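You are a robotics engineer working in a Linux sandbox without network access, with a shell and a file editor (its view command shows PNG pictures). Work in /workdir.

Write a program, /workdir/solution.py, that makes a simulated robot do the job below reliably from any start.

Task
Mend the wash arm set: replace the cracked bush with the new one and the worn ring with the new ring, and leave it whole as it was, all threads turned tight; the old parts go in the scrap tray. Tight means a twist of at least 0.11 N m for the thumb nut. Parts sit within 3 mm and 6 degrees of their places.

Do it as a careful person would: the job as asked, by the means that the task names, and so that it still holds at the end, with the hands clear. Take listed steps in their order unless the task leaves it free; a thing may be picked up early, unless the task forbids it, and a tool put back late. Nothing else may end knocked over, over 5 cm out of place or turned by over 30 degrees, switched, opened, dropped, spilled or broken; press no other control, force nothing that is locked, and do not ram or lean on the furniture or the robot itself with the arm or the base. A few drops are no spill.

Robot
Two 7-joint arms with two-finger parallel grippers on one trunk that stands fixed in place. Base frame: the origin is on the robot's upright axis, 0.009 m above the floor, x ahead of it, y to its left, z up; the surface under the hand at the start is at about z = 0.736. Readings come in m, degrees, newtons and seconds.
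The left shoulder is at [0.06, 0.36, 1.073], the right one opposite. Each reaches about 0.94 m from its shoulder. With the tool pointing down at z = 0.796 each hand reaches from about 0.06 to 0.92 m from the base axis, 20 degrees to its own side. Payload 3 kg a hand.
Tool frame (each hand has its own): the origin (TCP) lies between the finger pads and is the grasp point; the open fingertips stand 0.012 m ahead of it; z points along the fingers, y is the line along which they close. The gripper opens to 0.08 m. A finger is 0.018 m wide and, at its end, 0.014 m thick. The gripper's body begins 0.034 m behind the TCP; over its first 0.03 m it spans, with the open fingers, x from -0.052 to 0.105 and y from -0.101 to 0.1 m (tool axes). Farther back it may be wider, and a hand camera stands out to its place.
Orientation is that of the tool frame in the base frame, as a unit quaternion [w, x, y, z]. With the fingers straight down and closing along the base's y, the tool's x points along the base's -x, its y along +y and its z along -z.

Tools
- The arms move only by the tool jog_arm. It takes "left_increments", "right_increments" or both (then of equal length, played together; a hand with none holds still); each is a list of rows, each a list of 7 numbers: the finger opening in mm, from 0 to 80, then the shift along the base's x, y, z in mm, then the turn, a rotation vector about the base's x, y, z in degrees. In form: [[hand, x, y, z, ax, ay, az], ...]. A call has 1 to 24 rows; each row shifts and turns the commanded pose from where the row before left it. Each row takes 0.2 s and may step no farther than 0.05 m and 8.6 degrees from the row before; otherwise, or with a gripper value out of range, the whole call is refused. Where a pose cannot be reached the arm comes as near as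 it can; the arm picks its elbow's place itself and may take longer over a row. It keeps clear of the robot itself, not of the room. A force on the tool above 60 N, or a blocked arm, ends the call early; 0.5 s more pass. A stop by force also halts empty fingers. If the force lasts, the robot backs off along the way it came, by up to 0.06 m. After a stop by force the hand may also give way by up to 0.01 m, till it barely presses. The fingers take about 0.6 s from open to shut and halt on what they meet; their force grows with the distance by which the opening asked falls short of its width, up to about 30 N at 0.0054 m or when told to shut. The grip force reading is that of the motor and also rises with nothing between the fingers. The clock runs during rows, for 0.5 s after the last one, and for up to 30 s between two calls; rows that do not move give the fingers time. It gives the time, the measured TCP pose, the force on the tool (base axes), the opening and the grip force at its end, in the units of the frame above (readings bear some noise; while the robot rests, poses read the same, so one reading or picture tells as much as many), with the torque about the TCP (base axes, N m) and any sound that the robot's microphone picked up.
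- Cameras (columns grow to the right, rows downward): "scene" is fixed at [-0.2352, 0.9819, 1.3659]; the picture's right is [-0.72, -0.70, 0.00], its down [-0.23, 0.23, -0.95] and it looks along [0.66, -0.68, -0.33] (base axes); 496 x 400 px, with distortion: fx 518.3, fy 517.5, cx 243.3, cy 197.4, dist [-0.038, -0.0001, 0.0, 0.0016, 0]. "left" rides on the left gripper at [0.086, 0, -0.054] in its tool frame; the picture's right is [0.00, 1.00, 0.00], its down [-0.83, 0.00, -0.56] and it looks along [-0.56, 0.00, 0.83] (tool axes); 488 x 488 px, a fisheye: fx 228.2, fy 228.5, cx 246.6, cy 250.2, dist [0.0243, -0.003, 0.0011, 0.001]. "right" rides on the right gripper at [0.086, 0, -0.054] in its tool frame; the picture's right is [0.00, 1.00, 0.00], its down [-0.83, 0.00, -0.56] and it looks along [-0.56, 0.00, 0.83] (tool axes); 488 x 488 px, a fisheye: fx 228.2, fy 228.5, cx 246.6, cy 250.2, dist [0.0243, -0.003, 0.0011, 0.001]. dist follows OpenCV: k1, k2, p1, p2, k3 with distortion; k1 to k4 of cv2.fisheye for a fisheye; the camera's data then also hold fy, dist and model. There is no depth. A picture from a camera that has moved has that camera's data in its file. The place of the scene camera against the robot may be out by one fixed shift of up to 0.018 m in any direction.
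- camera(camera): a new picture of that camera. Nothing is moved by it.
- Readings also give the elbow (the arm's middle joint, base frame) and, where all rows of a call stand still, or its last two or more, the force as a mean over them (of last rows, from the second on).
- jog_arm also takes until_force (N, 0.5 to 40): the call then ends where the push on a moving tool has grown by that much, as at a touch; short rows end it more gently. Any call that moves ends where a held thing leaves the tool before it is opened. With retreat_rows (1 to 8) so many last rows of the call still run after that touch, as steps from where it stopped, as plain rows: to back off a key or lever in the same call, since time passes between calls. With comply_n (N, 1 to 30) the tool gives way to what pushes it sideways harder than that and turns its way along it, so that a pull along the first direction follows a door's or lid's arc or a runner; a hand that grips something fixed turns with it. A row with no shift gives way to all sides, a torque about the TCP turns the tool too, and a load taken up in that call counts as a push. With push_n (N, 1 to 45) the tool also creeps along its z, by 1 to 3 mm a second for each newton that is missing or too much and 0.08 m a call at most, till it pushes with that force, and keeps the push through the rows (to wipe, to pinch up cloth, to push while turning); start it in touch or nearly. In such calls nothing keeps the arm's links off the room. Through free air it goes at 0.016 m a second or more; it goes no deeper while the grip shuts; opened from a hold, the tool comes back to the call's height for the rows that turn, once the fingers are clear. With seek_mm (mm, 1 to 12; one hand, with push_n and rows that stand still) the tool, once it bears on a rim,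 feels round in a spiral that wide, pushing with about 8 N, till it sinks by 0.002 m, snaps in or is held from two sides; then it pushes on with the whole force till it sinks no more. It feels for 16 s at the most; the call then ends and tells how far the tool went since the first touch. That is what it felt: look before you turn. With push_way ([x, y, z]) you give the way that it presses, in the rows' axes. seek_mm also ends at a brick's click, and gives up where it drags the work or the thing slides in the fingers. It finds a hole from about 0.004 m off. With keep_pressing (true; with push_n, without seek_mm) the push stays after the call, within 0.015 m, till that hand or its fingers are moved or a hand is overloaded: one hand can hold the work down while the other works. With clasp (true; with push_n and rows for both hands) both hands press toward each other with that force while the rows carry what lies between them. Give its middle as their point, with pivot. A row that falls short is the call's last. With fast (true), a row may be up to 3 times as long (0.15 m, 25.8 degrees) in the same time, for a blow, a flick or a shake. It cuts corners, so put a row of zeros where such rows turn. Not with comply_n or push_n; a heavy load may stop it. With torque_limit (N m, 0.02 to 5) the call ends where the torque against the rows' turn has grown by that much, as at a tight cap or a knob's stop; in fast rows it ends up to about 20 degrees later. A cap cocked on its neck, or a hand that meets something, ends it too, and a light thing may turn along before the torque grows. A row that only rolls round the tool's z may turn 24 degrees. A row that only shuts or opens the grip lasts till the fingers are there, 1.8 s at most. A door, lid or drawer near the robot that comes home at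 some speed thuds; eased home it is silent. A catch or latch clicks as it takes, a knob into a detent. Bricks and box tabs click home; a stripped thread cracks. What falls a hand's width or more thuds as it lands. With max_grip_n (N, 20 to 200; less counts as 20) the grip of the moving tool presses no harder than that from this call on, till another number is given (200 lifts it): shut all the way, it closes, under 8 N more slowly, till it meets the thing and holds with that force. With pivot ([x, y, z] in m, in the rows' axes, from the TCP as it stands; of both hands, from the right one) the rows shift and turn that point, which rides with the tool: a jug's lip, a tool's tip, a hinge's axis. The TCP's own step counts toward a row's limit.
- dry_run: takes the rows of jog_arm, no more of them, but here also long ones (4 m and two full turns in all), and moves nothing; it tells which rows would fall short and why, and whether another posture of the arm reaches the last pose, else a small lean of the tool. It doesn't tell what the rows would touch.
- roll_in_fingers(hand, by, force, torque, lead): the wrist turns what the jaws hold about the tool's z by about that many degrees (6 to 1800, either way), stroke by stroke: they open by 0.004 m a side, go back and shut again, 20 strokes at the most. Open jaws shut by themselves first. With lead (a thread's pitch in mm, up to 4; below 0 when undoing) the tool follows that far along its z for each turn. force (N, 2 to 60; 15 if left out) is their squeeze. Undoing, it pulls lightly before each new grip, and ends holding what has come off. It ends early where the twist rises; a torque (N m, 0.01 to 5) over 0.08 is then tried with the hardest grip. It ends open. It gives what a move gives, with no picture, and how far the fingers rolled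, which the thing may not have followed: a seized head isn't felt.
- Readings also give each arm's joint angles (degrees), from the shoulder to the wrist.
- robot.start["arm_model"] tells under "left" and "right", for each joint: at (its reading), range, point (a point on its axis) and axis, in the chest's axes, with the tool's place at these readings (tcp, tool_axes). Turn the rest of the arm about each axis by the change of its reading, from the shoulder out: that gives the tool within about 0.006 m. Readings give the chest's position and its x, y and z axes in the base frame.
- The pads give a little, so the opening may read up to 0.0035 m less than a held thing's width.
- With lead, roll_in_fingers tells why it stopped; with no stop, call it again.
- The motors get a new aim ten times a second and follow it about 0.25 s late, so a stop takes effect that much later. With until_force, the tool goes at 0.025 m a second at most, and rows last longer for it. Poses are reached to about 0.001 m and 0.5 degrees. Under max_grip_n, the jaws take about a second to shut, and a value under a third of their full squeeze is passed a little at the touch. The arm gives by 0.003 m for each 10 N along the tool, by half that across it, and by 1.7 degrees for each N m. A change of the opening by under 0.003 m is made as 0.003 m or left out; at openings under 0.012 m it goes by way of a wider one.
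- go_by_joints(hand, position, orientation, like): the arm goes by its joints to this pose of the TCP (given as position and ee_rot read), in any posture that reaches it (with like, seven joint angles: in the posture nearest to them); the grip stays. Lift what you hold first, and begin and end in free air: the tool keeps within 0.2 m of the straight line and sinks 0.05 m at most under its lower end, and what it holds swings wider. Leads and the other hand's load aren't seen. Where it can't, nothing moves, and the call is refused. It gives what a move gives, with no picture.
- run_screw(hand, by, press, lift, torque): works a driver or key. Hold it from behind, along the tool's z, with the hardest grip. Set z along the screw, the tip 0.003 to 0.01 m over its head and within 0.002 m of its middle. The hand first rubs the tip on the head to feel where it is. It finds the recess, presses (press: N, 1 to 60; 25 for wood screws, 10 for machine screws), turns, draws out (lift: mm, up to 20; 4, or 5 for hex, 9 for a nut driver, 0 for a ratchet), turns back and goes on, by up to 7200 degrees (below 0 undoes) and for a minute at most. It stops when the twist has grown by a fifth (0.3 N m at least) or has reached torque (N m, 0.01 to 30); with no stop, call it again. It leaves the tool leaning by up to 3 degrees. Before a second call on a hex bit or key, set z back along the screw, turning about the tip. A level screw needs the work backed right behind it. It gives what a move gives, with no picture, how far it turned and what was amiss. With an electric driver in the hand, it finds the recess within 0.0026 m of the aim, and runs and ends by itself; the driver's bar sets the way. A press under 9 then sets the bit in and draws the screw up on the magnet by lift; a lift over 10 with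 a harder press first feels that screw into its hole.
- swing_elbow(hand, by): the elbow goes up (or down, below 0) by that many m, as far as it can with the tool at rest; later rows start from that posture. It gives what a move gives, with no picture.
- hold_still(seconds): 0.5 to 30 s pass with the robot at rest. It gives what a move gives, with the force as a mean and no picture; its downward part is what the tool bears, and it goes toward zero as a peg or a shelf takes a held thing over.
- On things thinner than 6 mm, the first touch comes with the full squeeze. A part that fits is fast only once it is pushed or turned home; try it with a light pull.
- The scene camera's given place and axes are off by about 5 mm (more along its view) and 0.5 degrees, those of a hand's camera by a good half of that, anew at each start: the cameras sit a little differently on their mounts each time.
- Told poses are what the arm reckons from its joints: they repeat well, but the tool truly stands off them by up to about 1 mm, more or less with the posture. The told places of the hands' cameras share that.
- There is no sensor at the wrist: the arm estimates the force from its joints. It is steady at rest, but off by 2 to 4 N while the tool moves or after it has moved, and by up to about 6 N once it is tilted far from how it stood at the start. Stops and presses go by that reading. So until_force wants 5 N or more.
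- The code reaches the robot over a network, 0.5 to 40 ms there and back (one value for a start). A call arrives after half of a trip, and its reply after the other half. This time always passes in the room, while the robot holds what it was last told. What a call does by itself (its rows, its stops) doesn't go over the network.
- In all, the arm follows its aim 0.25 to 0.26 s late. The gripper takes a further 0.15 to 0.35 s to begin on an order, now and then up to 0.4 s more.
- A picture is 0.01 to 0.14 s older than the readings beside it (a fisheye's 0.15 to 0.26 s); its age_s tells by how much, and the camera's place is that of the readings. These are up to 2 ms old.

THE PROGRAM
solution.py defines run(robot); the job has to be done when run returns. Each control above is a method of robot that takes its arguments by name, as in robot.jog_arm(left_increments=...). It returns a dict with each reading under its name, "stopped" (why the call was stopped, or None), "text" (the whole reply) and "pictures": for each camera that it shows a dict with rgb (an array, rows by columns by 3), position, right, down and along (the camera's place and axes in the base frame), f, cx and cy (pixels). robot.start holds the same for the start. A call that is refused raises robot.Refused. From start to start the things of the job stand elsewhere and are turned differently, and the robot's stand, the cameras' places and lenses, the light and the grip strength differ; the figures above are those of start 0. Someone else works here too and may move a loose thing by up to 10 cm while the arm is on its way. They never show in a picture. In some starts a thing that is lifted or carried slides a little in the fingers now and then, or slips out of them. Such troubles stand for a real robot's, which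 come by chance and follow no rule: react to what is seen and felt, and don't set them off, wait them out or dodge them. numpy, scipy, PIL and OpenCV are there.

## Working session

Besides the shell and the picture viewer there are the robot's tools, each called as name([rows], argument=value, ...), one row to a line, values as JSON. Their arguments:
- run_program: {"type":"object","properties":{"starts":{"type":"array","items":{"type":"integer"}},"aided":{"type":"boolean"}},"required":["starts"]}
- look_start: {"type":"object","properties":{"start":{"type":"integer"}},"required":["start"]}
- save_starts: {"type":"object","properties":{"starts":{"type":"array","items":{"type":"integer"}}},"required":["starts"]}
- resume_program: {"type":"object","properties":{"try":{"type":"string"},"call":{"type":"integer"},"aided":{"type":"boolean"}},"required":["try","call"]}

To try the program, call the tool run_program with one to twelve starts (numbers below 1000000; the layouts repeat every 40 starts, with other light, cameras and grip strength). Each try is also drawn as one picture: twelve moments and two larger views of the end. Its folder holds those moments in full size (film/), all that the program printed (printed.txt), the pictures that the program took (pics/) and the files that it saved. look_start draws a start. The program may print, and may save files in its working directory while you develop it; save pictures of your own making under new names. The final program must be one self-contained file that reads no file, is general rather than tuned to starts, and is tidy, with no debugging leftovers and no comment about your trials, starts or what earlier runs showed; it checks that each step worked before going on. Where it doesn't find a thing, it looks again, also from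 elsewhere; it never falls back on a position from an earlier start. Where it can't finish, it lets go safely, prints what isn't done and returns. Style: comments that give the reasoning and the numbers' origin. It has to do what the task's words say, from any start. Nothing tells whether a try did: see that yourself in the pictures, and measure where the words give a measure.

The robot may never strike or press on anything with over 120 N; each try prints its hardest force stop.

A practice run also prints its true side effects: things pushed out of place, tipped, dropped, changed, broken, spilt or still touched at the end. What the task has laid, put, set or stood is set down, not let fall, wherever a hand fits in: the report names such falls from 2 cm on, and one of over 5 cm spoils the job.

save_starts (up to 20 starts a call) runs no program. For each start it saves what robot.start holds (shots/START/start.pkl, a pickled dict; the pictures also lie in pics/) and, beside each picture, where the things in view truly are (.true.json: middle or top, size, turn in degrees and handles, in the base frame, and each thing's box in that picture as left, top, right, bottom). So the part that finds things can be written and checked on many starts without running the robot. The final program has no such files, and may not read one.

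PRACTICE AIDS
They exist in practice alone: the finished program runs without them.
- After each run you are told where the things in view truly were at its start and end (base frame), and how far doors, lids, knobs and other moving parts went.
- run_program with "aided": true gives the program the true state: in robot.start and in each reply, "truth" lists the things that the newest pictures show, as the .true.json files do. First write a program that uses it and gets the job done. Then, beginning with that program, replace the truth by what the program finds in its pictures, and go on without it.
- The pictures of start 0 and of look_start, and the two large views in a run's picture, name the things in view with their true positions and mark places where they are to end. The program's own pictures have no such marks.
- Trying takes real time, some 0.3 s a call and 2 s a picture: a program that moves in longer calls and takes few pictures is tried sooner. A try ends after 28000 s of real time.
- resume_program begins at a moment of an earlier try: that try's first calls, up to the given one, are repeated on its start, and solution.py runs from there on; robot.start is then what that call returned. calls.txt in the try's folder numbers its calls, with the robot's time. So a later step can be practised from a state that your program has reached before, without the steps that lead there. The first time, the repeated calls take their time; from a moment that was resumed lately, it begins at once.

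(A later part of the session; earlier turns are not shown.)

```bash
cd /workdir/dev && sed -n 1330,1877p sol.py | head -c 29000
```

```text
        elif part.long:
            held = part.pose.yaw - hand.tool.yaw if holding else 0
            yaws, costs = [self.along_board(hand) + wrap(pose.yaw - held - self.along_board(hand), 180)], [0]
        else:
            yaws = self.along_board(hand) + np.arange(-180, 181, 15)
            yaws = yaws[abs(yaws - hand.yaw_at(pose.p, -55)) < 135]
            costs = abs(yaws - (self.along_board(hand) if hand is self.main else 0)) / 90
            beyond, out = self.bench.overhang(pose.p)
            if -3 < beyond < 50:      # at the board's edge the jaws had better close along it
                costs += 6 * abs(np.sin(np.radians(yaws) - np.arctan2(out[1], out[0])))
        if holding:
            offset, span = hand.hold.p, hand.span
        else:
            # Leaning, the TCP stays 3 short of the bore, which keeps the palm 10 off the spindle.
            offset, span = Aim(np.zeros(3), 0, lean).tool.local((-3 if lean else part.back, 0, -part.grip)), part.width
        options = []
        for yaw, cost in zip(yaws, costs):
            aim = hand.aim_at(pose.p, offset, yaw, lean)
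            if part.long:       # it may slope
                aim = aim.raised(axes[2, 0] * pose.local(aim.p)[0])
            elif abs(aim.tool.R[:, 1] @ axes[:, 2]) > 0.3:      # the jaws have to close across its axis
                continue
            if 300 < apart(aim.p, hand.shoulder) < (900 if lean else 820):
                gap = self.bench.gap(hand.posed(aim).world(hand_points(span + room)), blockers)
                if gap > margin:
                    options.append((cost + max(0, 12 - gap) / 4, aim))
        return sorted(options, key=lambda option: option[0])

    def spindle_grips(self, part, pose):
        """Aims for a part on the spindle; the grips are made to clear the stand and the stack."""
        blockers = self.bench.blockers(part, self.bench.stand, *self.bench.stack)
        return [aim for _, aim in self.grips(self.main, part, pose, part.lean, 20, blockers)]

    def with_arms_on(self, part):
        """The blockers as they will be when the part's turn comes to go on the spindle."""
        bench = self.bench
        return bench.blockers(part) + [(bench.seat(arm), arm.solids)
                                       for arm in (bench.wash_arm, bench.rinse_arm) if arm.seat < part.seat]

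    def free_places(self, hand, own_lean, taker, lean):
        """Yields (hand, aim) to lay the held part down where taker can grip it at that lean."""
        bench, part = self.bench, hand.part
        inside = BOARD - abs(part.points[:, 1::-1]).max(0) - 2
        before_board = -BOARD[0] - np.arange(50, 130, 15)       # with room for a finger in between
        local = grid([*before_board, *np.arange(-inside[0], 80, 12)], np.arange(-inside[1], inside[1], 20), [0])
        spots = bench.board.world(local)
        stretch = np.maximum(apart(spots, hand.shoulder), apart(spots, taker.shoulder))
        costs = apart(spots, part.pose.p) + apart(spots, bench.stand.pose.p) + 5 * np.maximum(0, stretch - 720)
        if not part.long:               # small parts show better on the green, and stand firmer off its edge
            costs += 1000 * (local[:, 0] < -BOARD[0]) + 100 * (local[:, 0] < 12 - inside[0])
        if part is bench.nut:           # the strip before the stand is the only one long enough for the arms
            costs += 1000 * (abs(local[:, 1]) < 260)
        for place in part.places:       # if it has to be laid down again, something was amiss there
            costs += 300 * (apart(spots, place) < 40)
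        now, later, laid = bench.blockers(part), self.with_arms_on(part), replace(part)
        for wanted in (30, 18, 8):      # 30 lets a finger in between it and its neighbours
            for index in np.argsort(costs):
                pose = bench.grounded(part, upright(spots[index], bench.board.yaw + 90))
                if stretch[index] < 785 and bench.gap(pose.world(part.points), later) > wanted:
                    if self.grips(taker, laid, pose, lean, 20, later, 3 * MARGIN):
                        for _, aim in self.grips(hand, part, pose, own_lean, 12, now)[:2]:
                            yield hand, aim

    def tray_places(self, hand):
        """(hand, aim) to lay the held part in the tray, the best first."""
        bench, part = self.bench, hand.part
        blockers, options = bench.blockers(part), []
        # The ring comes first and goes to one end, so that the bush has room.
        for x, y in grid([-36, 36] if part is bench.old_ring else np.arange(-36, 37, 6), [-12, 0, 12]):
            pose = bench.tray.pose @ Pose((x, y, TRAY_FLOOR))
            gap = bench.gap(pose.world(part.points), blockers)
            if gap > MARGIN:
                cost = max(0, 10 - gap) / 4
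                options += [(cost + more, aim) for more, aim in self.grips(hand, part, pose, 0, 8, blockers)[:1]]
        return [(hand, aim) for _, aim in sorted(options, key=lambda option: option[0])[:6]]

    # ----- gripping and setting down

    def reach_for(self, part):
        """Bring the main hand's open jaws round a part on the spindle."""
        bench, hand = self.bench, self.main
        option = self.first_in_reach((hand, aim) for aim in self.spindle_grips(part, part.pose))
        if not option:
            raise Stuck(f"the {part.name} on the spindle is out of reach")
        aim, before = option[1], part.pose
        hand.jaws = part.width + 20
        self.travel(hand, aim)
        view = self.look_at_stand(hand)
        bench.refresh(view, bench.stand)
        if apart(before.p, part.pose.p) > 10:
            raise Mishap("the stand has been moved")
        if not bench.locate_on_spindle(view, part, [part.pose.p[2] - bench.board.p[2]]):
            raise Mishap(f"the {part.name} is not seen on the spindle")
        if abs(part.pose.p[2] - bench.seat(part).p[2]) < 4:
            part.pose.p = bench.seat(part).p
        aim = min(self.spindle_grips(part, part.pose), key=lambda new: abs(new.yaw - aim.yaw), default=aim)
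        self.descend(hand, aim, 10)

    def descend(self, hand, aim, slowly):
        """Straight down to a grip, feeling the way over the last stretch."""
        above = [aim.at(hand.tool.p[2])] if apart(aim.p, hand.tool.p) > 2 else []
        hand.lower(*above, aim.raised(slowly))
        if hand.feel(aim) and hand.tool.p[2] > aim.p[2] + 3:
            raise Mishap("the hand met something on its way down")

    def lift(self, hand):
        """Raise the held part to carrying height; along the spindle so gently that the stand stays."""
        part, stand = hand.part, self.bench.stand.pose
        if apart(part.pose.p, stand.p) < 10:
            start = hand.aim
            clear = start.raised(max(8, stand.p[2] + SHAFT + 3 - part.pose.p[2]))
            if all(hand.feel(clear, force=12) for _ in range(3)):       # half the set's weight
                hand.feel(start)
                hand.release(12)
                raise Mishap(f"the {part.name} binds on the spindle")
        hand.go(hand.aim.at(self.carry), step=30)

    def best_grip(self, part, taker, lean):
        """(hand, aim, room, handle) for a lying part, by taker at that lean if that will do; or None."""
        other, blockers = self.hands[taker is self.hands[0]], self.bench.blockers(part)
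        ways = [(taker, lean if part.pose.tilt < 8 else 0), (taker, 0), (other, 0), (taker, LEAN), (other, LEAN)]
        return self.first_in_reach(
            (hand, aim, room, handle) for handle in part.handles()
            for hand, lean in dict.fromkeys(ways) if not (lean and part.long) for room in (20, 10, 6)
            for _, aim in self.grips(hand, handle, part.pose, lean, room, blockers)[:5])

    def pick_up(self, part, taker, lean):
        """Take a part from wherever it is; gives the hand that has it."""
        bench = self.bench
        for hand in self.hands:
            if hand.sags:
                self.rest(hand)
        if part in bench.stack:
            if part is bench.nut:
                self.unscrew()
            else:
                self.reach_for(part)
                self.main.grasp(part, part.width)
            bench.stack.remove(part)
            self.lift(self.main)
            return self.main

        option = self.best_grip(part, taker, lean)
        if not option:
            raise Buried(f"neither hand can get at the {part.name}")
        hand, aim, room, handle = option
        hand.jaws = handle.width + room
        self.travel(hand, aim)
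        for height in (None, CLOSE_LOOK):
            if height:
                hand.lower(aim.raised(height))
            view, before = hand.look(), part.pose
            if not height:
                bench.refresh(view, part)
            if not bench.locate(part, view) or apart(before.p, part.pose.p) > 15:
                raise Mishap(f"the {part.name} is not where it was")
            if part.pose.tilt < 5 and abs(part.pose.p[2] - bench.floor(part.pose.p)) < 2:
                flat = bench.grounded(part, part.pose)
                found = bench.confirm(view, part, [flat], (3, 3, 0.3, 0, 0, 3 * part.long))
                part.pose = found.pose if found else flat
            grips = self.grips(hand, handle, part.pose, aim.lean, room, bench.blockers(part), MARGIN / 3)
            aim = next((new for _, new in grips if abs(new.yaw - aim.yaw) < 5), None)
            if not aim:
                raise Mishap(f"the way to the {part.name} has changed")
        self.descend(hand, aim, part.height + 2)
        hand.grasp(part, handle.width)
        self.lift(hand)
        if part.pose.tilt > TIPPED:
            self.set_upright(hand, handle, taker, lean)
            part.dropped = True
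            raise Mishap(f"the {part.name} had to be turned over first")
        return hand

    def set_upright(self, hand, handle, taker, lean):
        """Lay a part that is held askew down so that it comes to lie on its foot, or at least on a face."""
        part, tilt = hand.part, hand.part.pose.tilt
        if tilt > (75 if part.long else 160) and handle.back == part.handles()[0].back:
            self.lay_down(self.hand_over(hand, handle.width), taker, lean)
        else:
            # Leaning otherwise than at the grip, the hand topples a round part that stood on its rim.
            self.lay_down(hand, taker, lean, topple=not part.long and 50 < tilt < 130)

    def hand_over(self, hand, span):
        """The hands tip towards each other till the free one can take the part from its top; gives that hand."""
        part, other = hand.part, self.hands[hand is self.hands[0]]
        meeting = np.array([MEETING, 0, self.carry + 130])
        # The giver's yaw turns the top towards the taker. For an arm their cameras point apart;
        # on a round part their jaws lie crosswise.
        away = part.long and hand.hold.R[1, 2] * hand.sign > 0.5
        yaws = (-180 * away * hand.sign, (-90 if not part.long else 0 if away else -180) * other.sign)
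        give = hand.aim_at(meeting, hand.hold.p, yaws[0])
        _, y, z = (give.tool @ hand.hold).R[:, 2]
        tip = np.array([-hand.sign * (np.degrees(np.arctan2(-hand.sign * y, z)) % 360) / 2, 0, 0])
        try:
            self.travel(hand, give)
            hand.go(replace(give, tip=tip))
            top, opposite = part.pose.R[:, 2], part.pose.world((-part.pose.local(hand.tool.p)[0], 0, part.grip))
            take = Aim(opposite, yaws[1], 0, part.pose.tilt * np.cross(UP, top) / np.hypot(*top[:2]))
            other.jaws = span + 16
            other.go(Aim(take.p + (0, 260 * other.sign, 0), take.yaw))
            other.go(*(replace(take, p=take.p + distance * top) for distance in (160, 40)))
            other.feel(take)
            other.grasp(part, span)
            hand.release(12)
        finally:
            for each in sorted(self.hands, key=lambda each: bool(each.part)):
                if each.part:
                    each.go(each.aim)
                elif not each.resting:
                    each.jog([[each.jaws, *-40 * each.tool.R[:, 2], 0, 0, 0]] * 4)
                    self.rest(each)
        return other

    def set_down(self, hand, aim, room):
        """Lower the held part till it stands, and let go."""
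        bench, part = self.bench, hand.part

        def clearance():
            return part.pose.world(part.points)[:, 2].min() - bench.floor(part.pose.p)

        part.places.append(part.pose.p)
        hand.lower(hand.aim.raised(14 - clearance()))
        for _ in range(3):
            # A tipped part is pressed till it turns level in the fingers.
            touched = hand.feel(aim.raised(-8), force=TOUCH if part.pose.tilt < 5 else 2 * TOUCH)
            if touched and clearance() > 4:     # a false touch, unless the part has slid down
                self.check_hold(hand, hand.look())
            if touched and clearance() < 4:
                break
        else:
            raise Mishap(f"the {part.name} did not come to stand at the height expected")
        hand.release(room)
        part.pose = bench.grounded(part, part.pose)
        hand.go(aim.at(self.carry))
        if not bench.locate(part, hand.look()):
            raise Mishap(f"the {part.name} is not where it was laid")

    def carry_to(self, hand, places, room):
        """Set the held part down at the first of places(); tells whether any was in reach."""
        bench, part = self.bench, hand.part
        for _ in range(ATTEMPTS):
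            option = self.first_in_reach(islice(places(), 30), deeper=12)
            if not option:
                return False
            self.travel(hand, option[1])
            view, floor = hand.look(), bench.floor(part.pose.p)
            self.check_hold(hand, view)
            bench.refresh(view, part)
            aim = hand.aim.raised(floor - part.pose.p[2])
            points = hand.posed(aim).world(np.vstack([hand.hold.world(part.points), hand_points(hand.span + room)]))
            if floor == bench.floor(part.pose.p) and bench.gap(points, bench.blockers(part)) > MARGIN / 2:
                self.set_down(hand, aim, room)
                return True
        raise Stuck("things do not stay in their places")

    def lay_down(self, hand, taker, lean, topple=False):
        own_lean = LEAN - hand.aim.lean if topple else hand.aim.lean
        if not self.carry_to(hand, lambda: self.free_places(hand, own_lean, taker, lean), 12):
            raise Stuck(f"there is no room to lay the {hand.part.name} down")

    def thread(self, part):
        """Lower the held part over the spindle till it bears; tells whether its hold allowed that."""
        bench, hand = self.bench, self.main
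        # The nut bears on the start of its thread, 8 over its seat.
        foot = part.seat + 8 * (part is bench.nut)

        def aims():
            pose = bench.stand.pose @ Pose(foot * UP)
            if part is bench.nut:
                return [hand.aim_at(pose.p, hand.hold.p, self.stroke_ends()[1])]
            return self.spindle_grips(part, pose)

        for approach in range(4):
            option = self.first_in_reach((hand, aim) for aim in aims())
            if not option:
                raise Stuck("the spindle is out of reach")
            # From right above, the wash arm's blade would hide the stand.
            planned, aside = option[1], bench.board.R @ (-60 * bool(part.back), 0, 0)
            self.travel(hand, replace(planned, p=planned.p + aside))
            if not self.check_hold(hand, self.look_at_stand(hand)) or part.pose.tilt > 5:
                return False
            aim = min(aims(), key=lambda aim: abs(aim.yaw - planned.yaw), default=None)
            if aim and apart(planned.p, aim.p) < 10:
                hand.lower(aim.at(self.carry), aim.raised(STUD + 4 - foot))
                # Seeking may drag the loose stand, and would lever the wash arm round in the fingers.
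                if self.slide_down(aim, foot, may_seek=approach > 0 and not part.back):
                    return True
                self.lift(hand)
        return False

    def slide_down(self, aim, foot, may_seek):
        """Push the held part down the spindle to the height foot; tells whether it got there."""
        hand, part = self.main, self.main.part

        def height():
            return part.pose.p[2] - self.bench.board.p[2]

        # A first stop may be an error of the force estimate, or the bore centring on the shaft's taper.
        for _ in range(3):
            hand.feel(aim.at(hand.tool.p[2] + foot - 3 - height()))
            if height() > foot + 2.5:
                self.check_hold(hand, hand.look())
            if height() < foot + 2.5:
                return True
            on_the_end = SHAFT - 2 < height() < SHAFT + 3 or height() > STUD - 2
            if part.pose.tilt > 7 or on_the_end and not may_seek:
                break
            if on_the_end:
                hand.seek()
        return False

    # ----- the nut

    def stroke_ends(self):
        """The yaws between which the wrist works the nut, the clockwise end first."""
        middle = self.main.yaw_at(self.bench.stand.pose.p, -55)
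        return middle - STROKE / 2, middle + STROKE / 2

    def straddle_nut(self, yaw):
        """Measure stand and nut, and centre the open jaws on it; gives its height over its seat."""
        bench, hand, nut = self.bench, self.main, self.bench.nut
        before = bench.stand.pose
        view = self.look_at_stand(hand)
        if apart(before.p, bench.stand.pose.p) > 5:
            raise Mishap("the stand has moved")
        if not bench.locate_on_spindle(view, nut, [nut.pose.p[2] - bench.board.p[2]]):
            raise Mishap("the thumb nut is not seen on the spindle")
        aim = Aim(bench.stand.pose.p, yaw).at(nut.pose.p[2] + nut.grip)
        if hand.tool.p[2] > aim.p[2] + 10:
            self.descend(hand, aim, 16)
        elif apart(aim.p, hand.aim.p) > 1.2:    # following less would walk the loose stand along, grip by grip
            hand.go(aim)
        elif abs(aim.p[2] - hand.aim.p[2]) > 1.5:
            hand.go(hand.aim.at(aim.p[2]))
        return nut.pose.p[2] - bench.seat(nut).p[2]

    def unscrew(self):
        """Turn the nut off its thread, in long strokes, and end holding it."""
        bench, hand, nut = self.bench, self.main, self.bench.nut
        start, stand_yaw = self.stroke_ends()[0], bench.stand.pose.yaw
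        hand.jaws = nut.width + 12
        self.travel(hand, Aim(bench.stand.pose.p, start))
        # The first stroke is short, to see that the nut gives before the loose stand does.
        for by in [20] + [STROKE] * 16:
            risen = self.straddle_nut(start)
            if abs(wrap(bench.stand.pose.yaw - stand_yaw)) > 12:
                raise Stuck("the stand turns along with the thumb nut")
            hand.roll(0, by, PITCH * by / 360, torque_limit=RUNNING if by == STROKE else 5)
            if abs(hand.opening - nut.width) > 4:
                raise Mishap("the jaws did not shut on the thumb nut")
            # The thread is 7.5 long. Near its end, a pull far under the stand's weight tells.
            if risen > 5.4:
                gripped, before = hand.aim, hand.tool.p[2]
                hand.feel(gripped.at(before + 6), force=6)
                if hand.tool.p[2] > before + 2.5:
                    nut.pose = upright(hand.tool.p - nut.grip * UP, hand.tool.yaw)
                    hand.take(nut, nut.width)
                    return
                hand.go(gripped)
            hand.roll(nut.width + 12, start - hand.aim.yaw, 0)
        raise Stuck("the thumb nut does not come off")

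    def screw_on(self):
        """Run the nut down its thread and tighten it."""
        bench, hand, nut = self.bench, self.main, self.bench.nut
        start = self.stroke_ends()[1]
        if hand.part:
            # It bears on the stud; half a mm more presses it into the thread with 2 N.
            hand.roll(0, -STROKE, -PITCH * STROKE / 360 - 0.5)
            hand.part = None
            hand.roll(nut.width + 12, start - hand.aim.yaw, 0)
        else:
            hand.jaws = nut.width + 12
            self.travel(hand, Aim(bench.stand.pose.p, start))
        # Long strokes stop too late for a thread that comes tight, so they end 0.7 over the seat.
        for _ in range(14):
            by = min(STROKE, (self.straddle_nut(start) - 0.7) / PITCH * 360)
            if by < 60:
                break
            hand.roll(0, -by, -PITCH * by / 360, torque_limit=RUNNING)
            hand.roll(nut.width + 12, start - hand.aim.yaw, 0)
        else:
            raise Stuck("the thumb nut does not run down its thread")
        # It is tight when, in its seat, it has twice in a row met the torque.
        tight = 0
        for _ in range(6):
            hand.read(self.robot.roll_in_fingers(hand=hand.side, by=12 if tight else 360, torque=TIGHT, lead=PITCH))
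            tight = tight + 1 if "rose to the torque" in hand.stopped else 0
            hand.set_jaws(nut.width + 12)
            hand.go(hand.aim)
            if self.straddle_nut(hand.aim.yaw) < 1.5 and tight > 1:
                return
        raise Stuck("the thumb nut does not come tight in its seat")

    # ----- the steps

    def persist(self, part, attempt):
        """Repeat attempt() till it tells that the part has arrived, recovering from mishaps."""
        upset = False
        for _ in range(ATTEMPTS):
            try:
                if upset:
                    self.recover(part)
                upset = False
                if attempt():
                    return
            except Mishap as mishap:
                print(f"Trying again: {mishap}.")
                upset = True
            except Buried:
                self.dig_out(part)
        raise Stuck(f"the {part.name} has not arrived after {ATTEMPTS} attempts")

    def dig_out(self, part):
        """Free a part that has come to lie against another, or under an arm on the spindle."""
        bench = self.bench
        points = part.pose.world(part.points)[:, None]
        for other in bench.parts:
            loose = other not in (part, *bench.stack) and not bench.in_tray(other.pose.p)
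            if loose and apart(points, other.pose.world(other.points)).min() < 25 and self.best_grip(other, self.main, 0):
                self.persist(other, lambda: self.lay_down(self.pick_up(other, self.main, 0), self.main, 0) or True)
                return
        if bench.wash_arm not in bench.stack or apart(part.pose.p, bench.stand.pose.p) > 260:
            raise Stuck(f"neither hand can get at the {part.name}")
        top = bench.stack[-1]
        self.lay_aside(top)
        self.lay_ready(part)
        self.mount(top)

    def lay_aside(self, part):
        def attempt():
            if part in self.bench.stack or part.dropped and self.best_grip(part, self.main, 0):
                self.lay_down(self.pick_up(part, self.main, 0), self.main, 0)
            return True

        self.persist(part, attempt)

    def lay_ready(self, part):
        """Move a part that has been dropped, or that the main hand could not grip once the arms below it are on."""
        def attempt():
            grips = self.grips(self.main, part, part.pose, 0, 20, self.with_arms_on(part), 2 * MARGIN)
            if part.dropped or not self.first_in_reach((self.main, aim) for _, aim in grips[:3]):
                self.lay_down(self.pick_up(part, self.main, 0), self.main, 0)
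            return True

        self.persist(part, attempt)

    def scrap(self, part):
        bench = self.bench

        def attempt():
            taker = self.nearer_hand(bench.tray)
            if not bench.in_tray(part.pose.p) or part.dropped and self.best_grip(part, taker, 0):
                hand = self.pick_up(part, taker, 0)
                # Only the upright hand fits into the tray.
                if hand.aim.lean or not self.carry_to(hand, lambda: self.tray_places(hand), 8):
                    self.lay_down(hand, taker, 0)
            return bench.in_tray(part.pose.p)

        self.persist(part, attempt)

    def check_tray(self):
        bench = self.bench
        hand = self.nearer_hand(bench.tray)
        self.travel(hand, Aim(bench.tray.pose.p + bench.board.R @ (-80, 0, CARRY + 30), bench.board.yaw))
        view = hand.look()
        for thing in (bench.tray, bench.old_ring, bench.old_bush):
            if not bench.locate(thing, view):
                self.search(thing)
        self.scrap(bench.old_ring)
        self.scrap(bench.old_bush)

    def mount(self, part):
        bench, main = self.bench, self.main

        def attempt():
            if part not in bench.stack or (part is not bench.nut and not self.is_seated(part)):
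                hand = self.pick_up(part, main, part.lean)
                if (hand, hand.aim.lean, hand.span) != (main, part.lean, part.width) or not self.thread(part):
                    self.lay_down(hand, main, part.lean)
                    return False
                bench.stack.append(part)
                if part is not bench.nut:
                    main.release(14)
            if part is bench.nut:
                self.screw_on()
            main.go(main.aim.at(self.carry), step=30)
            if not bench.locate_on_spindle(self.look_at_stand(main), part, [part.seat]):
                raise Mishap(f"the {part.name} is not seen in its seat")
            return self.is_seated(part)

        self.persist(part, attempt)
        if part.long:
            self.line_up(part)

    def is_seated(self, part):
        return abs(part.pose.p[2] - self.bench.seat(part).p[2]) < 3

    def line_up(self, arm):
        """Turn an arm on the spindle till it lies along the stand, to half the 6 degrees allowed."""
        bench, hand = self.bench, self.main

        def attempt():
            if not bench.locate_on_spindle(self.look_at_stand(hand), arm, [arm.seat]):
                raise Mishap(f"the {arm.name} is not seen in its seat")
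            if abs(wrap(arm.pose.yaw - bench.stand.pose.yaw, 180)) < 3:
                return True
            self.reach_for(arm)
            hand.grasp(arm, arm.width)
            axis, start, off = bench.stand.pose.p, hand.aim, wrap(bench.stand.pose.yaw - arm.pose.yaw, 180)
            hand.feel(*(Aim(axis + turn(z=by) @ (start.p - axis), start.yaw + by) for by in np.linspace(0, off, 5)[1:]))
            hand.release(14)
            hand.go(hand.aim.at(self.carry), step=30)
            return False

        self.persist(arm, attempt)

    def withdraw(self):
        """Set down whatever is held, by touch, and take both hands away."""
        def let_go(hand):
            if hand.part:
                hand.feel(hand.aim.at(self.bench.board.p[2]))
                hand.release(12)

        def draw_back(hand):
            if hand.jaws == 0 and not hand.part:
                hand.set_jaws(min(80, hand.opening + 12))
            self.rest(hand)

        for hand in self.hands if self.bench else []:
            for action in (let_go, draw_back):
                try:
                    action(hand)
                except (Mishap, self.robot.Refused) as trouble:
                    print(f"While taking the {hand.side} hand away: {trouble}.")


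def run(robot):
    job = Job(robot)
    steps = job.steps()
    try:
        while steps:
            steps[0][1]()
            steps.pop(0)
        print("Done: the set is whole and tight, and the old parts are in the tray.")
    except (Stuck, Mishap, robot.Refused) as trouble:
        print(f"Stopped: {trouble}. Not done: {'; '.join(name for name, _ in steps)}.")
    job.withdraw()
```

```bash
cd /workdir && cat dev/lg.sh; cat dev/ll.sh; cat dev/rec.py; cat dev/foot.py; cat dev/lab.py; cat dev/mkl.sh
```

```text
# lg.sh run from to [grep -v pattern] [width]; J=X shows joints
awk -v a=$2 -v b=$3 '{n=substr($2,2)+0; if(n>=a&&n<=b)print}' /workdir/runs/$1/log.txt | grep -Ev "${4:-view [0-9]|straddle}" | sed -E 's/ +/ /g; s/^ ?[0-9.]+ //; s/ [0-9.]+s$//; s/stopped in row ([0-9]+) \((left|right) hand\): the/STOP\1/; s/; the commanded pose now lies.* got//; s/ tilt 0.0\/0//; s/.until_force./uf/; s/, approached as far as the arm can//; s/.head pan, tilt.: [^]]*\]//; s/ \{\}//; s/ M \[[^]]*\]//; s/-0\. /0 /g; s/0\. /0 /g; s/jog_ //' | sed -E "s/ ${J:-J} \[[^]]*\]//" | cut -c1-${5:-230}
for d in /workdir/runs/$1; do echo "== $d"; grep -E "TRIAL|RESULT|MISCH|PRINT|set_upright|dig_out|Traceback|Error|REFUSED" $d/log.txt | grep -v "(lab)\|turned over first" | sed -E 's/ +/ /g; s/^ ?[0-9.]+ //; s/(steel|grey|thumb|the) //g; s/> set_upright.*/SU/; s/PRINT (Trying again: )?//' | cut -c1-${2:-110} | tr '\n' ';'; echo; done
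"load recorded runs"
import pickle,glob,cv2,numpy as np
import sol
from sol import *
from dr import overlay
from mont import mont
np.set_printoptions(suppress=True,precision=2,linewidth=220)
TN={"stand":"service stand"}
def P(x): return None if x is None else Pose(*x)
class Run:
    def __init__(s,d):
        s.d=d if '/' in d else '/workdir/runs/'+d; s.name=s.d.split('/')[-1]; r=pickle.load(open(s.d+'/rec.pkl','rb')); s.views,s.ops=r['views'],r['ops']; s.c=(None,None)
    def view(s,i):
        if s.c[0]!=i:
            v=s.views[i]; pic=dict(v['pic'],rgb=cv2.imdecode(v['png'],1)); s.c=(i,View(pic,P(v['tool']))); s.c[1].hand=hand_solids(v['opening'])
            last=[w for w in s.views if w['side']==v['side']][-1]; s.c[1].set_mount(P(last['mount']))
        return s.c[1]
    def bench(s,snap):
        b=Bench(P(snap['board'])); N={t.name:t for t in b.things}
        for n,p in snap['poses'].items(): N[n].pose=P(p)
        b.stack=[N[n] for n in snap['stack']]; b.N=N; return b
    def truth(s,i,thing,old=False):
        v=s.views[i]; t=v['truth'].get(TN.get(thing.name,thing.name))
        if not t or (t['n']!=v['n'] and not old): return None
        h=max(x.high[2] for x in thing.solids); p=upright(1000*np.array(t['centre'])-[0,0,h/2],t['yaw']); p.true_tilt=t['tilt']; return p
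def runs(*pats):
    for pat in pats:
        for d in sorted(glob.glob('/workdir/runs/'+pat+'/rec.pkl')): yield Run(d[:-8])


# ================= DEV ONLY: recorder =================
import pickle as _pk, traceback as _tb, builtins as _bi
np.set_printoptions(suppress=True, precision=1, linewidth=220)
_L = open("log.txt", "w", buffering=1); _S = {"t": 0, "n": 0, "truth": {}, "job": None, "views": [], "ops": [], "depth": 0}
_TN = {"stand": "service stand"}
def _log(*a): _bi.print(f"{_S['t']:6.1f} #{_S['n']:<3d}", " " * _S["depth"], *a, file=_L)
def print(*a):
    _log("PRINT", *a); _bi.print(f"[{_S['t']:.0f}]", *a)
def _pp(p): return None if p is None else (p.p.copy(), p.R.copy())
def _snap():
    j = _S["job"]; b = j and j.bench
    if not b: return None
    return dict(board=_pp(b.board), poses={t.name: _pp(t.pose) for t in b.things}, stack=[t.name for t in b.stack],
                held={h.side: (h.part.name, _pp(h.hold)) for h in j.hands if h.part})
def _err(thing, pose):
    t = _S["truth"].get(_TN.get(thing.name, thing.name))
    if not t or pose is None: return ""
    h = max(s.high[2] for s in thing.solids)
    e = pose.world((0, 0, h / 2)) - 1000 * np.array(t["centre"])
    return f"err {e}" + (f" yaw {wrap(pose.yaw - t['yaw'], 180):.1f}" if thing.long else "") + f" tilt {pose.tilt:.1f}/{t['tilt']}" + ("" if t["n"] == _S["n"] else " (old)") + (" !!" if np.abs(e).max() > 4 else "")
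class _Rec:
    def __init__(s, r):
        s.r, s.Refused, s.start = r, r.Refused, r.start; s.note(r.start)
    def note(s, rep):
        _S["t"] = rep.get("time", _S["t"])
        if rep.get("pictures"):
            for t in rep.get("truth") or []:
                if "centre" in t and "size" in t: _S["truth"][t["name"]] = dict(t, n=_S["n"])
            for k, p in rep["pictures"].items(): p["id"] = f"{_S['n']:03d}_{k}"
    def __getattr__(s, name):
        def f(**k):
            try: rep = getattr(s.r, name)(**k)
            except s.Refused as e:
                _log("REFUSED", name, k, e); raise
            _S["n"] += 1; s.note(rep)
            side = k.get("hand") or next((x for x in ("left", "right") if x + "_increments" in k), None)
            opts = {a: b for a, b in k.items() if "increments" not in a}
            if name == "dry_run":
                if "every row" not in rep["text"]: _log("dry", side, rep["text"][:110].replace("\n", " "))
            elif side:
                rows = np.array(k.get(side + "_increments", [[0] * 7]))
                _log(name[:4], side[0], len(rows), rows[:, 1:].sum(0), opts or "", "->", 1000 * np.array(rep[side + "_position"]), f"o {1000 * rep[side + '_opening']:.1f}",
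                     "F", np.array(rep[side + "_contact_force"]), "M", [round(float(x), 2) for x in rep[side + "_moment"]], (rep.get("stopped") or "")[:160], rep.get("heard") or "",
                     [x for x in rep if "reach" in x] or "", "J", np.rint(rep[side + "_joint angles"]).astype(int),
                     {a: b for a, b in rep.items() if not a.startswith(("left", "right", "chest", "text", "truth", "pictures", "time", "stopped", "heard", "head", "hardest", "stops"))} or "")
            return rep
        return f
def _wrap(cls, name, after=None):
    old = getattr(cls, name)
    def new(self, *a, **k):
        if not after: _log(">", name, *[getattr(x, "name", getattr(x, "side", x if isinstance(x, (int, float)) else "")) for x in a])
        _S["depth"] += 1; snap = _snap() if after else None; t0 = time.process_time()
        try: r = old(self, *a, **k)
        finally: _S["depth"] -= 1
        if after: after(self, a, k, r, snap, time.process_time() - t0)
        return r
    setattr(cls, name, new)
for _n in ("survey calibrate search recover reach_for descend lift pick_up set_down carry_to lay_down thread slide_down straddle_nut unscrew screw_on "
           "lay_aside lay_ready scrap mount line_up withdraw check_tray dig_out set_upright hand_over search_fallen look_round").split():
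    if hasattr(Job, _n): _wrap(Job, _n)
_fits = []; _fit0 = fit
def fit(*a, **k):
    r = _fit0(*a, **k); _fits.append(r); return r
def _a_view(self, a, k, v, snap, dt):
    v.index = len(_S["views"])
    _S["views"].append(dict(pic={x: y for x, y in a[0].items() if x != "rgb"}, png=cv2.imencode(".png", np.asarray(a[0]["rgb"], np.uint8))[1], tool=_pp(self.tool), opening=self.opening,
                            mount=_pp(self.mount), side=self.side, truth=dict(_S["truth"]), snap=snap, n=_S["n"], t=_S["t"]))
    _log(f"view {v.index} {self.side}", *(["mount", self.mount.p, np.round(turn_vector(self.mount.R), 2).tolist()] if v.index < 8 else []))
_wrap(Hand, "view", _a_view)
def _a_confirm(self, a, k, r, snap, dt):
    view, thing, guesses = a[:3]; pose = getattr(r, "pose", r)
    m = [f for f in _fits if pose is not None and f.pose is pose]
    if _tb.extract_stack()[-3].name != "find": _log(f"see {thing.name} v{view.index} g{len(guesses)}", f"s {r.score:.2f} vis {m[0].visible:.2f} {pose.p} {_err(thing, pose)}" if m else f"NONE {[(round(float(f.match), 2), round(float(f.visible), 2)) for f in _fits[-len(guesses):]]}", f"{dt:.2f}s")
    _S["ops"].append(dict(view=view.index, thing=thing.name, guesses=[_pp(g) for g in guesses], play=a[3], result=_pp(pose), snap=snap, caller=_tb.extract_stack()[-3].name)); _fits.clear()
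_wrap(Bench, "confirm", _a_confirm)
def _a_find(self, a, k, r, snap, dt):
    view, thing = a[:2]
    _log(f"find {thing.name} v{view.index}", f"s {r.score:.2f} {r.pose.p} {_err(thing, r.pose)}" if r else "NONE", f"{dt:.2f}s")
_wrap(Bench, "find", _a_find)
def _a_fallen(self, a, k, r, snap, dt):
    _log("FALLEN", a[1].name, [v.index for v in a[0]], _err(a[1], r) if r else "NONE", f"{dt:.1f}s")
    _S["ops"].append(dict(view=a[0][-1].index if a[0] else 0, views=[v.index for v in a[0]], thing=a[1].name, centre=a[2], result=_pp(r), snap=snap, caller="fallen"))
_wrap(Bench, "find_fallen", _a_fallen)
_init0 = Job.__init__
def _init(self, robot): _init0(self, robot); _S["job"] = self
Job.__init__ = _init
_KEYS = np.array([[0.632, 0.263, 0.545, -0.192], [0.516, 0.388, 0.526, -0.119], [0.534, 0.379, 0.408, -0.048], [0.569, 0.208, 0.559, -0.246], [0.438, 0.368, 0.565, -0.071], [0.531, 0.128, 0.478, -0.314], [0.534, 0.312, 0.595, -0.167], [0.48, 0.196, 0.475, -0.208], [0.439, 0.269, 0.406, -0.059], [0.516, 0.147, 0.547, -0.277], [0.533, 0.309, 0.573, -0.224], [0.559, 0.217, 0.61, -0.341], [0.565, 0.279, 0.534, -0.231], [0.601, 0.276, 0.549, -0.202], [0.614, 0.162, 0.391, -0.349], [0.456, 0.236, 0.612, -0.226], [0.572, 0.272, 0.551, -0.161], [0.489, 0.221, 0.52, -0.136], [0.541, 0.329, 0.593, -0.148], [0.455, 0.273, 0.545, -0.094], [0.607, 0.261, 0.614, -0.206], [0.562, 0.218, 0.581, -0.263], [0.481, 0.182, 0.457, -0.264], [0.566, 0.142, 0.589, -0.307], [0.446, 0.334, 0.672, -0.124], [0.511, 0.162, 0.565, -0.254], [0.523, 0.315, 0.549, -0.086], [0.545, 0.3, 0.595, -0.175], [0.523, 0.311, 0.562, -0.105], [0.617, 0.233, 0.616, -0.27], [0.606, 0.119, 0.505, -0.421], [0.493, 0.383, 0.408, -0.046], [0.62, 0.254, 0.521, -0.204], [0.633, 0.269, 0.506, -0.167], [0.502, 0.155, 0.571, -0.347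], [0.526, 0.144, 0.575, -0.32], [0.407, 0.054, 0.533, -0.323], [0.503, 0.188, 0.557, -0.222], [0.499, 0.41, 0.669, -0.164], [0.566, 0.291, 0.559, -0.237]])
_run0 = run
def run(robot):
    _S['layout'] = int(abs(_KEYS - [*robot.start['left_position'][:2], *robot.start['right_position'][:2]]).sum(1).argmin())
    try: _run0(_Rec(robot))
    except Exception:
        _log(_tb.format_exc()); _bi.print(_tb.format_exc()[-250:])
    finally:
        _log("cpu", time.process_time()); _pk.dump(dict(views=_S["views"], ops=_S["ops"]), open("rec.pkl", "wb"))

# ================= DEV ONLY: drop lab =================
def _spin(part, R): return Pose(part.middle, R) @ Pose(-part.middle)
def _mischief(j, part, kind, rng):
    b = j.bench
    if kind in (90, -90, 180):
        keep = part.back, part.width
        if part is b.rinse_arm: part.back, part.width = part.spare[0]
        span = part.width
        try: hand = j.pick_up(part, j.main, 0)
        finally: part.back, part.width = keep
        hand.hold = hand.hold @ _spin(part, turn(x=kind)); part.pose = hand.tool @ hand.hold
        hand = j.hand_over(hand, span)
        ch = j.check_hold; j.check_hold = lambda *a: False
        try: j.lay_down(hand, j.main, 0)
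        except Mishap: pass
        finally: del j.check_hold
    else:
        if kind == "rim":
            d0 = j.descend; j.descend = lambda hand, aim, s: d0(hand, replace(aim, lean=-24).raised(-1), s)
        try: hand = j.pick_up(part, j.main, 0)
        finally: vars(j).pop("descend", None)
        if kind == "rim":
            aim = j.first_in_reach(j.free_places(hand, LEAN, j.main, 0))[1]
            j.travel(hand, aim); hand.lower(replace(aim, lean=53).at(b.floor(aim.p) + part.width / 2 + 7)); hand.release(12); hand.go(aim.at(j.carry))
        else:
            others = [p for p in b.parts if p is not part and p not in b.stack and p.long]
            for _ in range(50):
                if kind == "stand": p = b.stand.pose.world((rng.uniform(-100, 100) * (0.3 if part.long else 1), 0, 0)) + b.board.R @ (-rng.uniform(20, 75), 0, 0)
                else: p = others[rng.integers(len(others))].pose.world((rng.uniform(-80, 80), rng.uniform(-25, 25), 0))
                aim = hand.aim_at(p, hand.hold.p, j.along_board(hand) + rng.uniform(-10, 10)).at(j.carry)
                if j.first_in_reach([(hand, aim)]): break
            j.travel(hand, aim); hand.release(12)
    part.dropped = True
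def _trial(j, part, kind, rng):
    if part in _LOST: return
    _log("TRIAL", part.name, kind)
    try:
        try: _mischief(j, part, kind, rng)
        except Mishap as m: _log("MISCHIEF MISHAP", m)
        first = [1]
        def attempt():
            if first: first.pop(); raise Mishap(f"the {part.name} slipped (lab)")
            j.lay_down(j.pick_up(part, j.main, 0), j.main, 0); return True
        j.persist(part, attempt)
        _log("RESULT", part.name, kind, "tilt", _S["truth"][part.name]["tilt"])
    except Stuck as s:
        _log("RESULT", part.name, kind, "STUCK", s); _LOST.append(part)
        if any(h.part for h in j.hands): raise
_LOST = []; _steps0 = Job.steps
def print(*a): _log("PRINT", *a)
def _steps(j):
    st = _steps0(j); lay = _S["layout"]; rng = np.random.default_rng(lay + SEED)
    def T(name, kind): return ("lab", lambda: _trial(j, getattr(j.bench, name), kind, rng))
    return PLAN(st, T, lay)
Job.steps = _steps
(cat /workdir/dev/sol.py /workdir/dev/foot.py; echo "SEED=$1; PLAN=lambda st,T,lay: $2"; cat /workdir/dev/lab.py) > /workdir/solution.py && python3 -m py_compile /workdir/solution.py && rm -rf /workdir/__pycache__ && echo built
```

```bash
cd /workdir && sh dev/lg.sh 023_start5 325 362 '' 260
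```

```text
#325 dry right right hand would fall short: row 4, 5, 6, 7 (row 4: the arm is stretched; short by 0.054 m and 16.0 degrees; a
#326 dry right right hand would fall short: row 4, 5, 6, 7 (row 4: the arm is stretched; short by 0.075 m and 22.0 degrees; a
#327 dry right right hand would fall short: row 5, 6 (row 5: the arm is stretched; short by 0.139 m and 0.0 degrees; another 
#328 dry right right hand would fall short: row 3, 4, 5, 6, 7 (row 3: the arm is stretched; short by 0.005 m and 1.0 degrees;
#328 RESULT new ring stand STUCK neither hand can get at the new ring
#328 > lay_aside grey wash arm
#328 > pick_up grey wash arm right 0
#328 > reach_for grey wash arm
#330 r 6 [147.9 176.4 0.1 0 0 0.4] -> [ 797.8 -229.2 912.2] o 58.1 F [ 2.4 0.6 -0.7] 
#331 find stand v74 s 0.88 [ 811.4 -162.5 746.9] err [-0.6 -0.5 1.4] yaw -0.1
#331 find steel rinse arm v74 s 0.54 [642.6 -86.3 746.8] err [-0.4 -2.3 1.8] yaw 0.9
#331 see grey wash arm v74 g3 s 0.63 vis 0.81 [ 811.5 -162. 802. ] err [-0.5 0 1. ] yaw 0.3
#331 > descend right 10
#332 r 5 [ 0.3 -0.2 -85.4 0 0 0.4] -> [ 798.2 -229. 827.3] o 58.1 F [2.8 0.3 0.5] 
#333 r 1 [ -0.1 -0.1 -10 0 0 0 ] {uf: 7} -> [ 797.7 -229. 817. ] o 58.1 F [ 1.2 0.5 -0.3] 
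#334 r 1 [0 0 0 0 0 0.] -> [ 797.8 -229.1 817. ] o 37.4 F [ 1.5 0.2 -0.1] 
#334 > lift right
#335 r 4 [ 0 0 68. 0 0 -0.] {uf: 12} -> [ 798.4 -229.5 885.6] o 37.4 F [ 1.5 1.2 -1.9] 
#336 r 1 [ 0 0 27.5 0 0 0 ] -> [ 797.5 -229.5 912.2] o 37.4 F [ 2.8 -0.1 -1.3] 
#336 > lay_down right right 0
#336 > carry_to right 12
#338 r 7 [-262.4 -13.4 0.1 0 0 -0.9] -> [ 535. -243.2 912.8] o 36.7 F [ 2.4 0.8 -0.8] 
#339 see grey wash arm v75 g1 NONE [(0.5, 0.28)]
#339 see grey wash arm v75 g8 s 0.32 vis 0.31 [ 550.2 -174.4 884.7] err [-0.4 -0.5 -8.5] yaw -0.3 tilt 8.2/3 !!
#339 find stand v75 s 0.68 [ 809.1 -161.5 746.9] err [-2.9 0.5 1.4] yaw 0.2
#339 find worn ring v75 s 0.85 [ 650.9 -405.4 750.7] err [ 0.9 -0.4 1.7] tilt 0.2/0
#339 > set_down right 12
#340 r 6 [ 0 0 -110.4 0 0 0 ] -> [ 534.6 -242.5 802.2] o 36.7 F [ 3.4 0.1 -0.7] 
#341 r 3 [ 0.1 -0.1 -41.3 0 0 0 ] {uf: 14} -> [ 535.1 -242.6 761.7] o 36.7 F [1.5 0.9 0.2] 
#342 r 1 [ 0 0 0 0 0 0.] {uf: 14} -> [ 535.2 -242.5 761.8] o 36.7 F [1.7 1. 0.2] 
#343 r 1 [ 0 0 0 0 0 0.] {uf: 14} -> [ 535.2 -242.5 761.8] o 36.7 F [1.7 0.9 0.1] 
#343 PRINT Trying again: the grey wash arm did not come to stand at the height expected.
#343 > recover grey wash arm
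#343 > lift right
#344 r 6 [ 0 0 151.8 0 0 0 ] -> [ 534.6 -242.5 913.1] o 36.7 F [ 2. 0.5 -1.7] 
#344 > lay_down right right 0
#344 > carry_to right 12
#346 r 1 [-6.3 40.7 0 0 0 0 ] -> [ 528.9 -202.1 912.2] o 36.7 F [ 1.7 -0.6 -0.8] 
#347 see grey wash arm v76 g1 NONE [(0.48, 0.28)]
#347 see grey wash arm v76 g8 s 0.26 vis 0.31 [ 544.7 -131.2 879.2] err [ 0.4 1.9 -16.2] yaw 0.3 tilt 13.0/2 !!
#347 find stand v76 s 0.73 [ 809. -161.3 746.9] err [-3. 0.7 1.4] yaw 0.2
#347 find new bush v76 s 0.80 [711.8 -58.2 746.7] err [-2.2 -1.3 1.7] tilt 0.8/180
#347 > set_down right 12
#348 r 5 [ 0 0 -92.4 0 0 0 ] -> [ 529.1 -201. 820.1] o 36.7 F [ 2.1 0.5 -1.2] 
#349 r 3 [ 0 -0.2 -53.8 0 0 0 ] {uf: 14} -> [ 529.4 -202.6 766.5] o 36.7 F [ 1.8 0.3 -1.2] 
#350 r 1 [ 0 0 0 0 0 -0.] {uf: 14} -> [ 529.4 -202.6 766.6] o 36.7 F [ 1.9 0.4 -1.4] 
#351 r 1 [ 0 0 0 0 0 -0.] {uf: 14} -> [ 529.4 -202.5 766.6] o 36.7 F [ 1.9 0.3 -1.3] 
#351 PRINT Trying again: the grey wash arm did not come to stand at the height expected.
#351 > recover grey wash arm
#351 > lift right
#352 r 5 [ 0 0 146.4 0 0 0 ] -> [ 528.4 -202. 912.7] o 36.7 F [ 1.6 0.7 -0.5] 
#352 > lay_down right right 0
#352 > carry_to right 12
#354 r 1 [-6. 40 0 0 0 0.2] -> [ 523.3 -162.9 913.1] o 36.7 F [ 2.5 -0.2 -2. ] 
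#355 see grey wash arm v77 g1 s 0.21 vis 0.40 [538.5 -94.4 878.9] err [ 0.2 0.1 -16.6] yaw 0.5 tilt 14.9/2 !!
#355 see grey wash arm v77 g8 s 0.25 vis 0.35 [538.5 -94.1 882.3] err [ -0.2 -1. -12.9] yaw 0.3 tilt 8.8/2 !!
#355 find stand v77 s 0.74 [ 809.4 -160.9 746.9] err [-2.6 1.1 1.4] yaw 0.1
#355 find new bush v77 s 0.77 [711.8 -57.9 746.8] err [-2.3 -0.9 1.8] tilt 0.5/180
#355 > set_down right 12
#356 r 6 [ 0 0 -106.4 0 0 0 ] -> [ 523. -162.5 806.3] o 36.7 F [ 1.6 0.1 -0.9] 
#357 r 3 [ 0 0.1 -42.9 0 0 0 ] {uf: 14} -> [ 523.1 -162.3 763.9] o 36.7 F [ 2.7 1. -0.9] 
#358 r 1 [ 0 0 0 0 0 -0.] {uf: 14} -> [ 523. -162.3 764. ] o 36.7 F [ 2.8 1.1 -1.1] 
#359 r 1 [ 0 0 0 0 0 -0.] {uf: 14} -> [ 523.1 -162.3 764. ] o 36.7 F [ 2.6 1. -1.2] 
#359 PRINT Trying again: the grey wash arm did not come to stand at the height expected.
#359 > recover grey wash arm
#359 > lift right
#360 r 5 [ 0 0 149.3 0 0 0 ] -> [ 522.6 -162. 912.8] o 36.7 F [ 2.3 0.9 -1.4] 
#360 > lay_down right right 0
#360 > carry_to right 12
#362 r 2 [23.9 38.1 0 0 0 0 ] -> [ 547.1 -124.3 913.5] o 36.7 F [-0.2 0.3 -1.3] 
```

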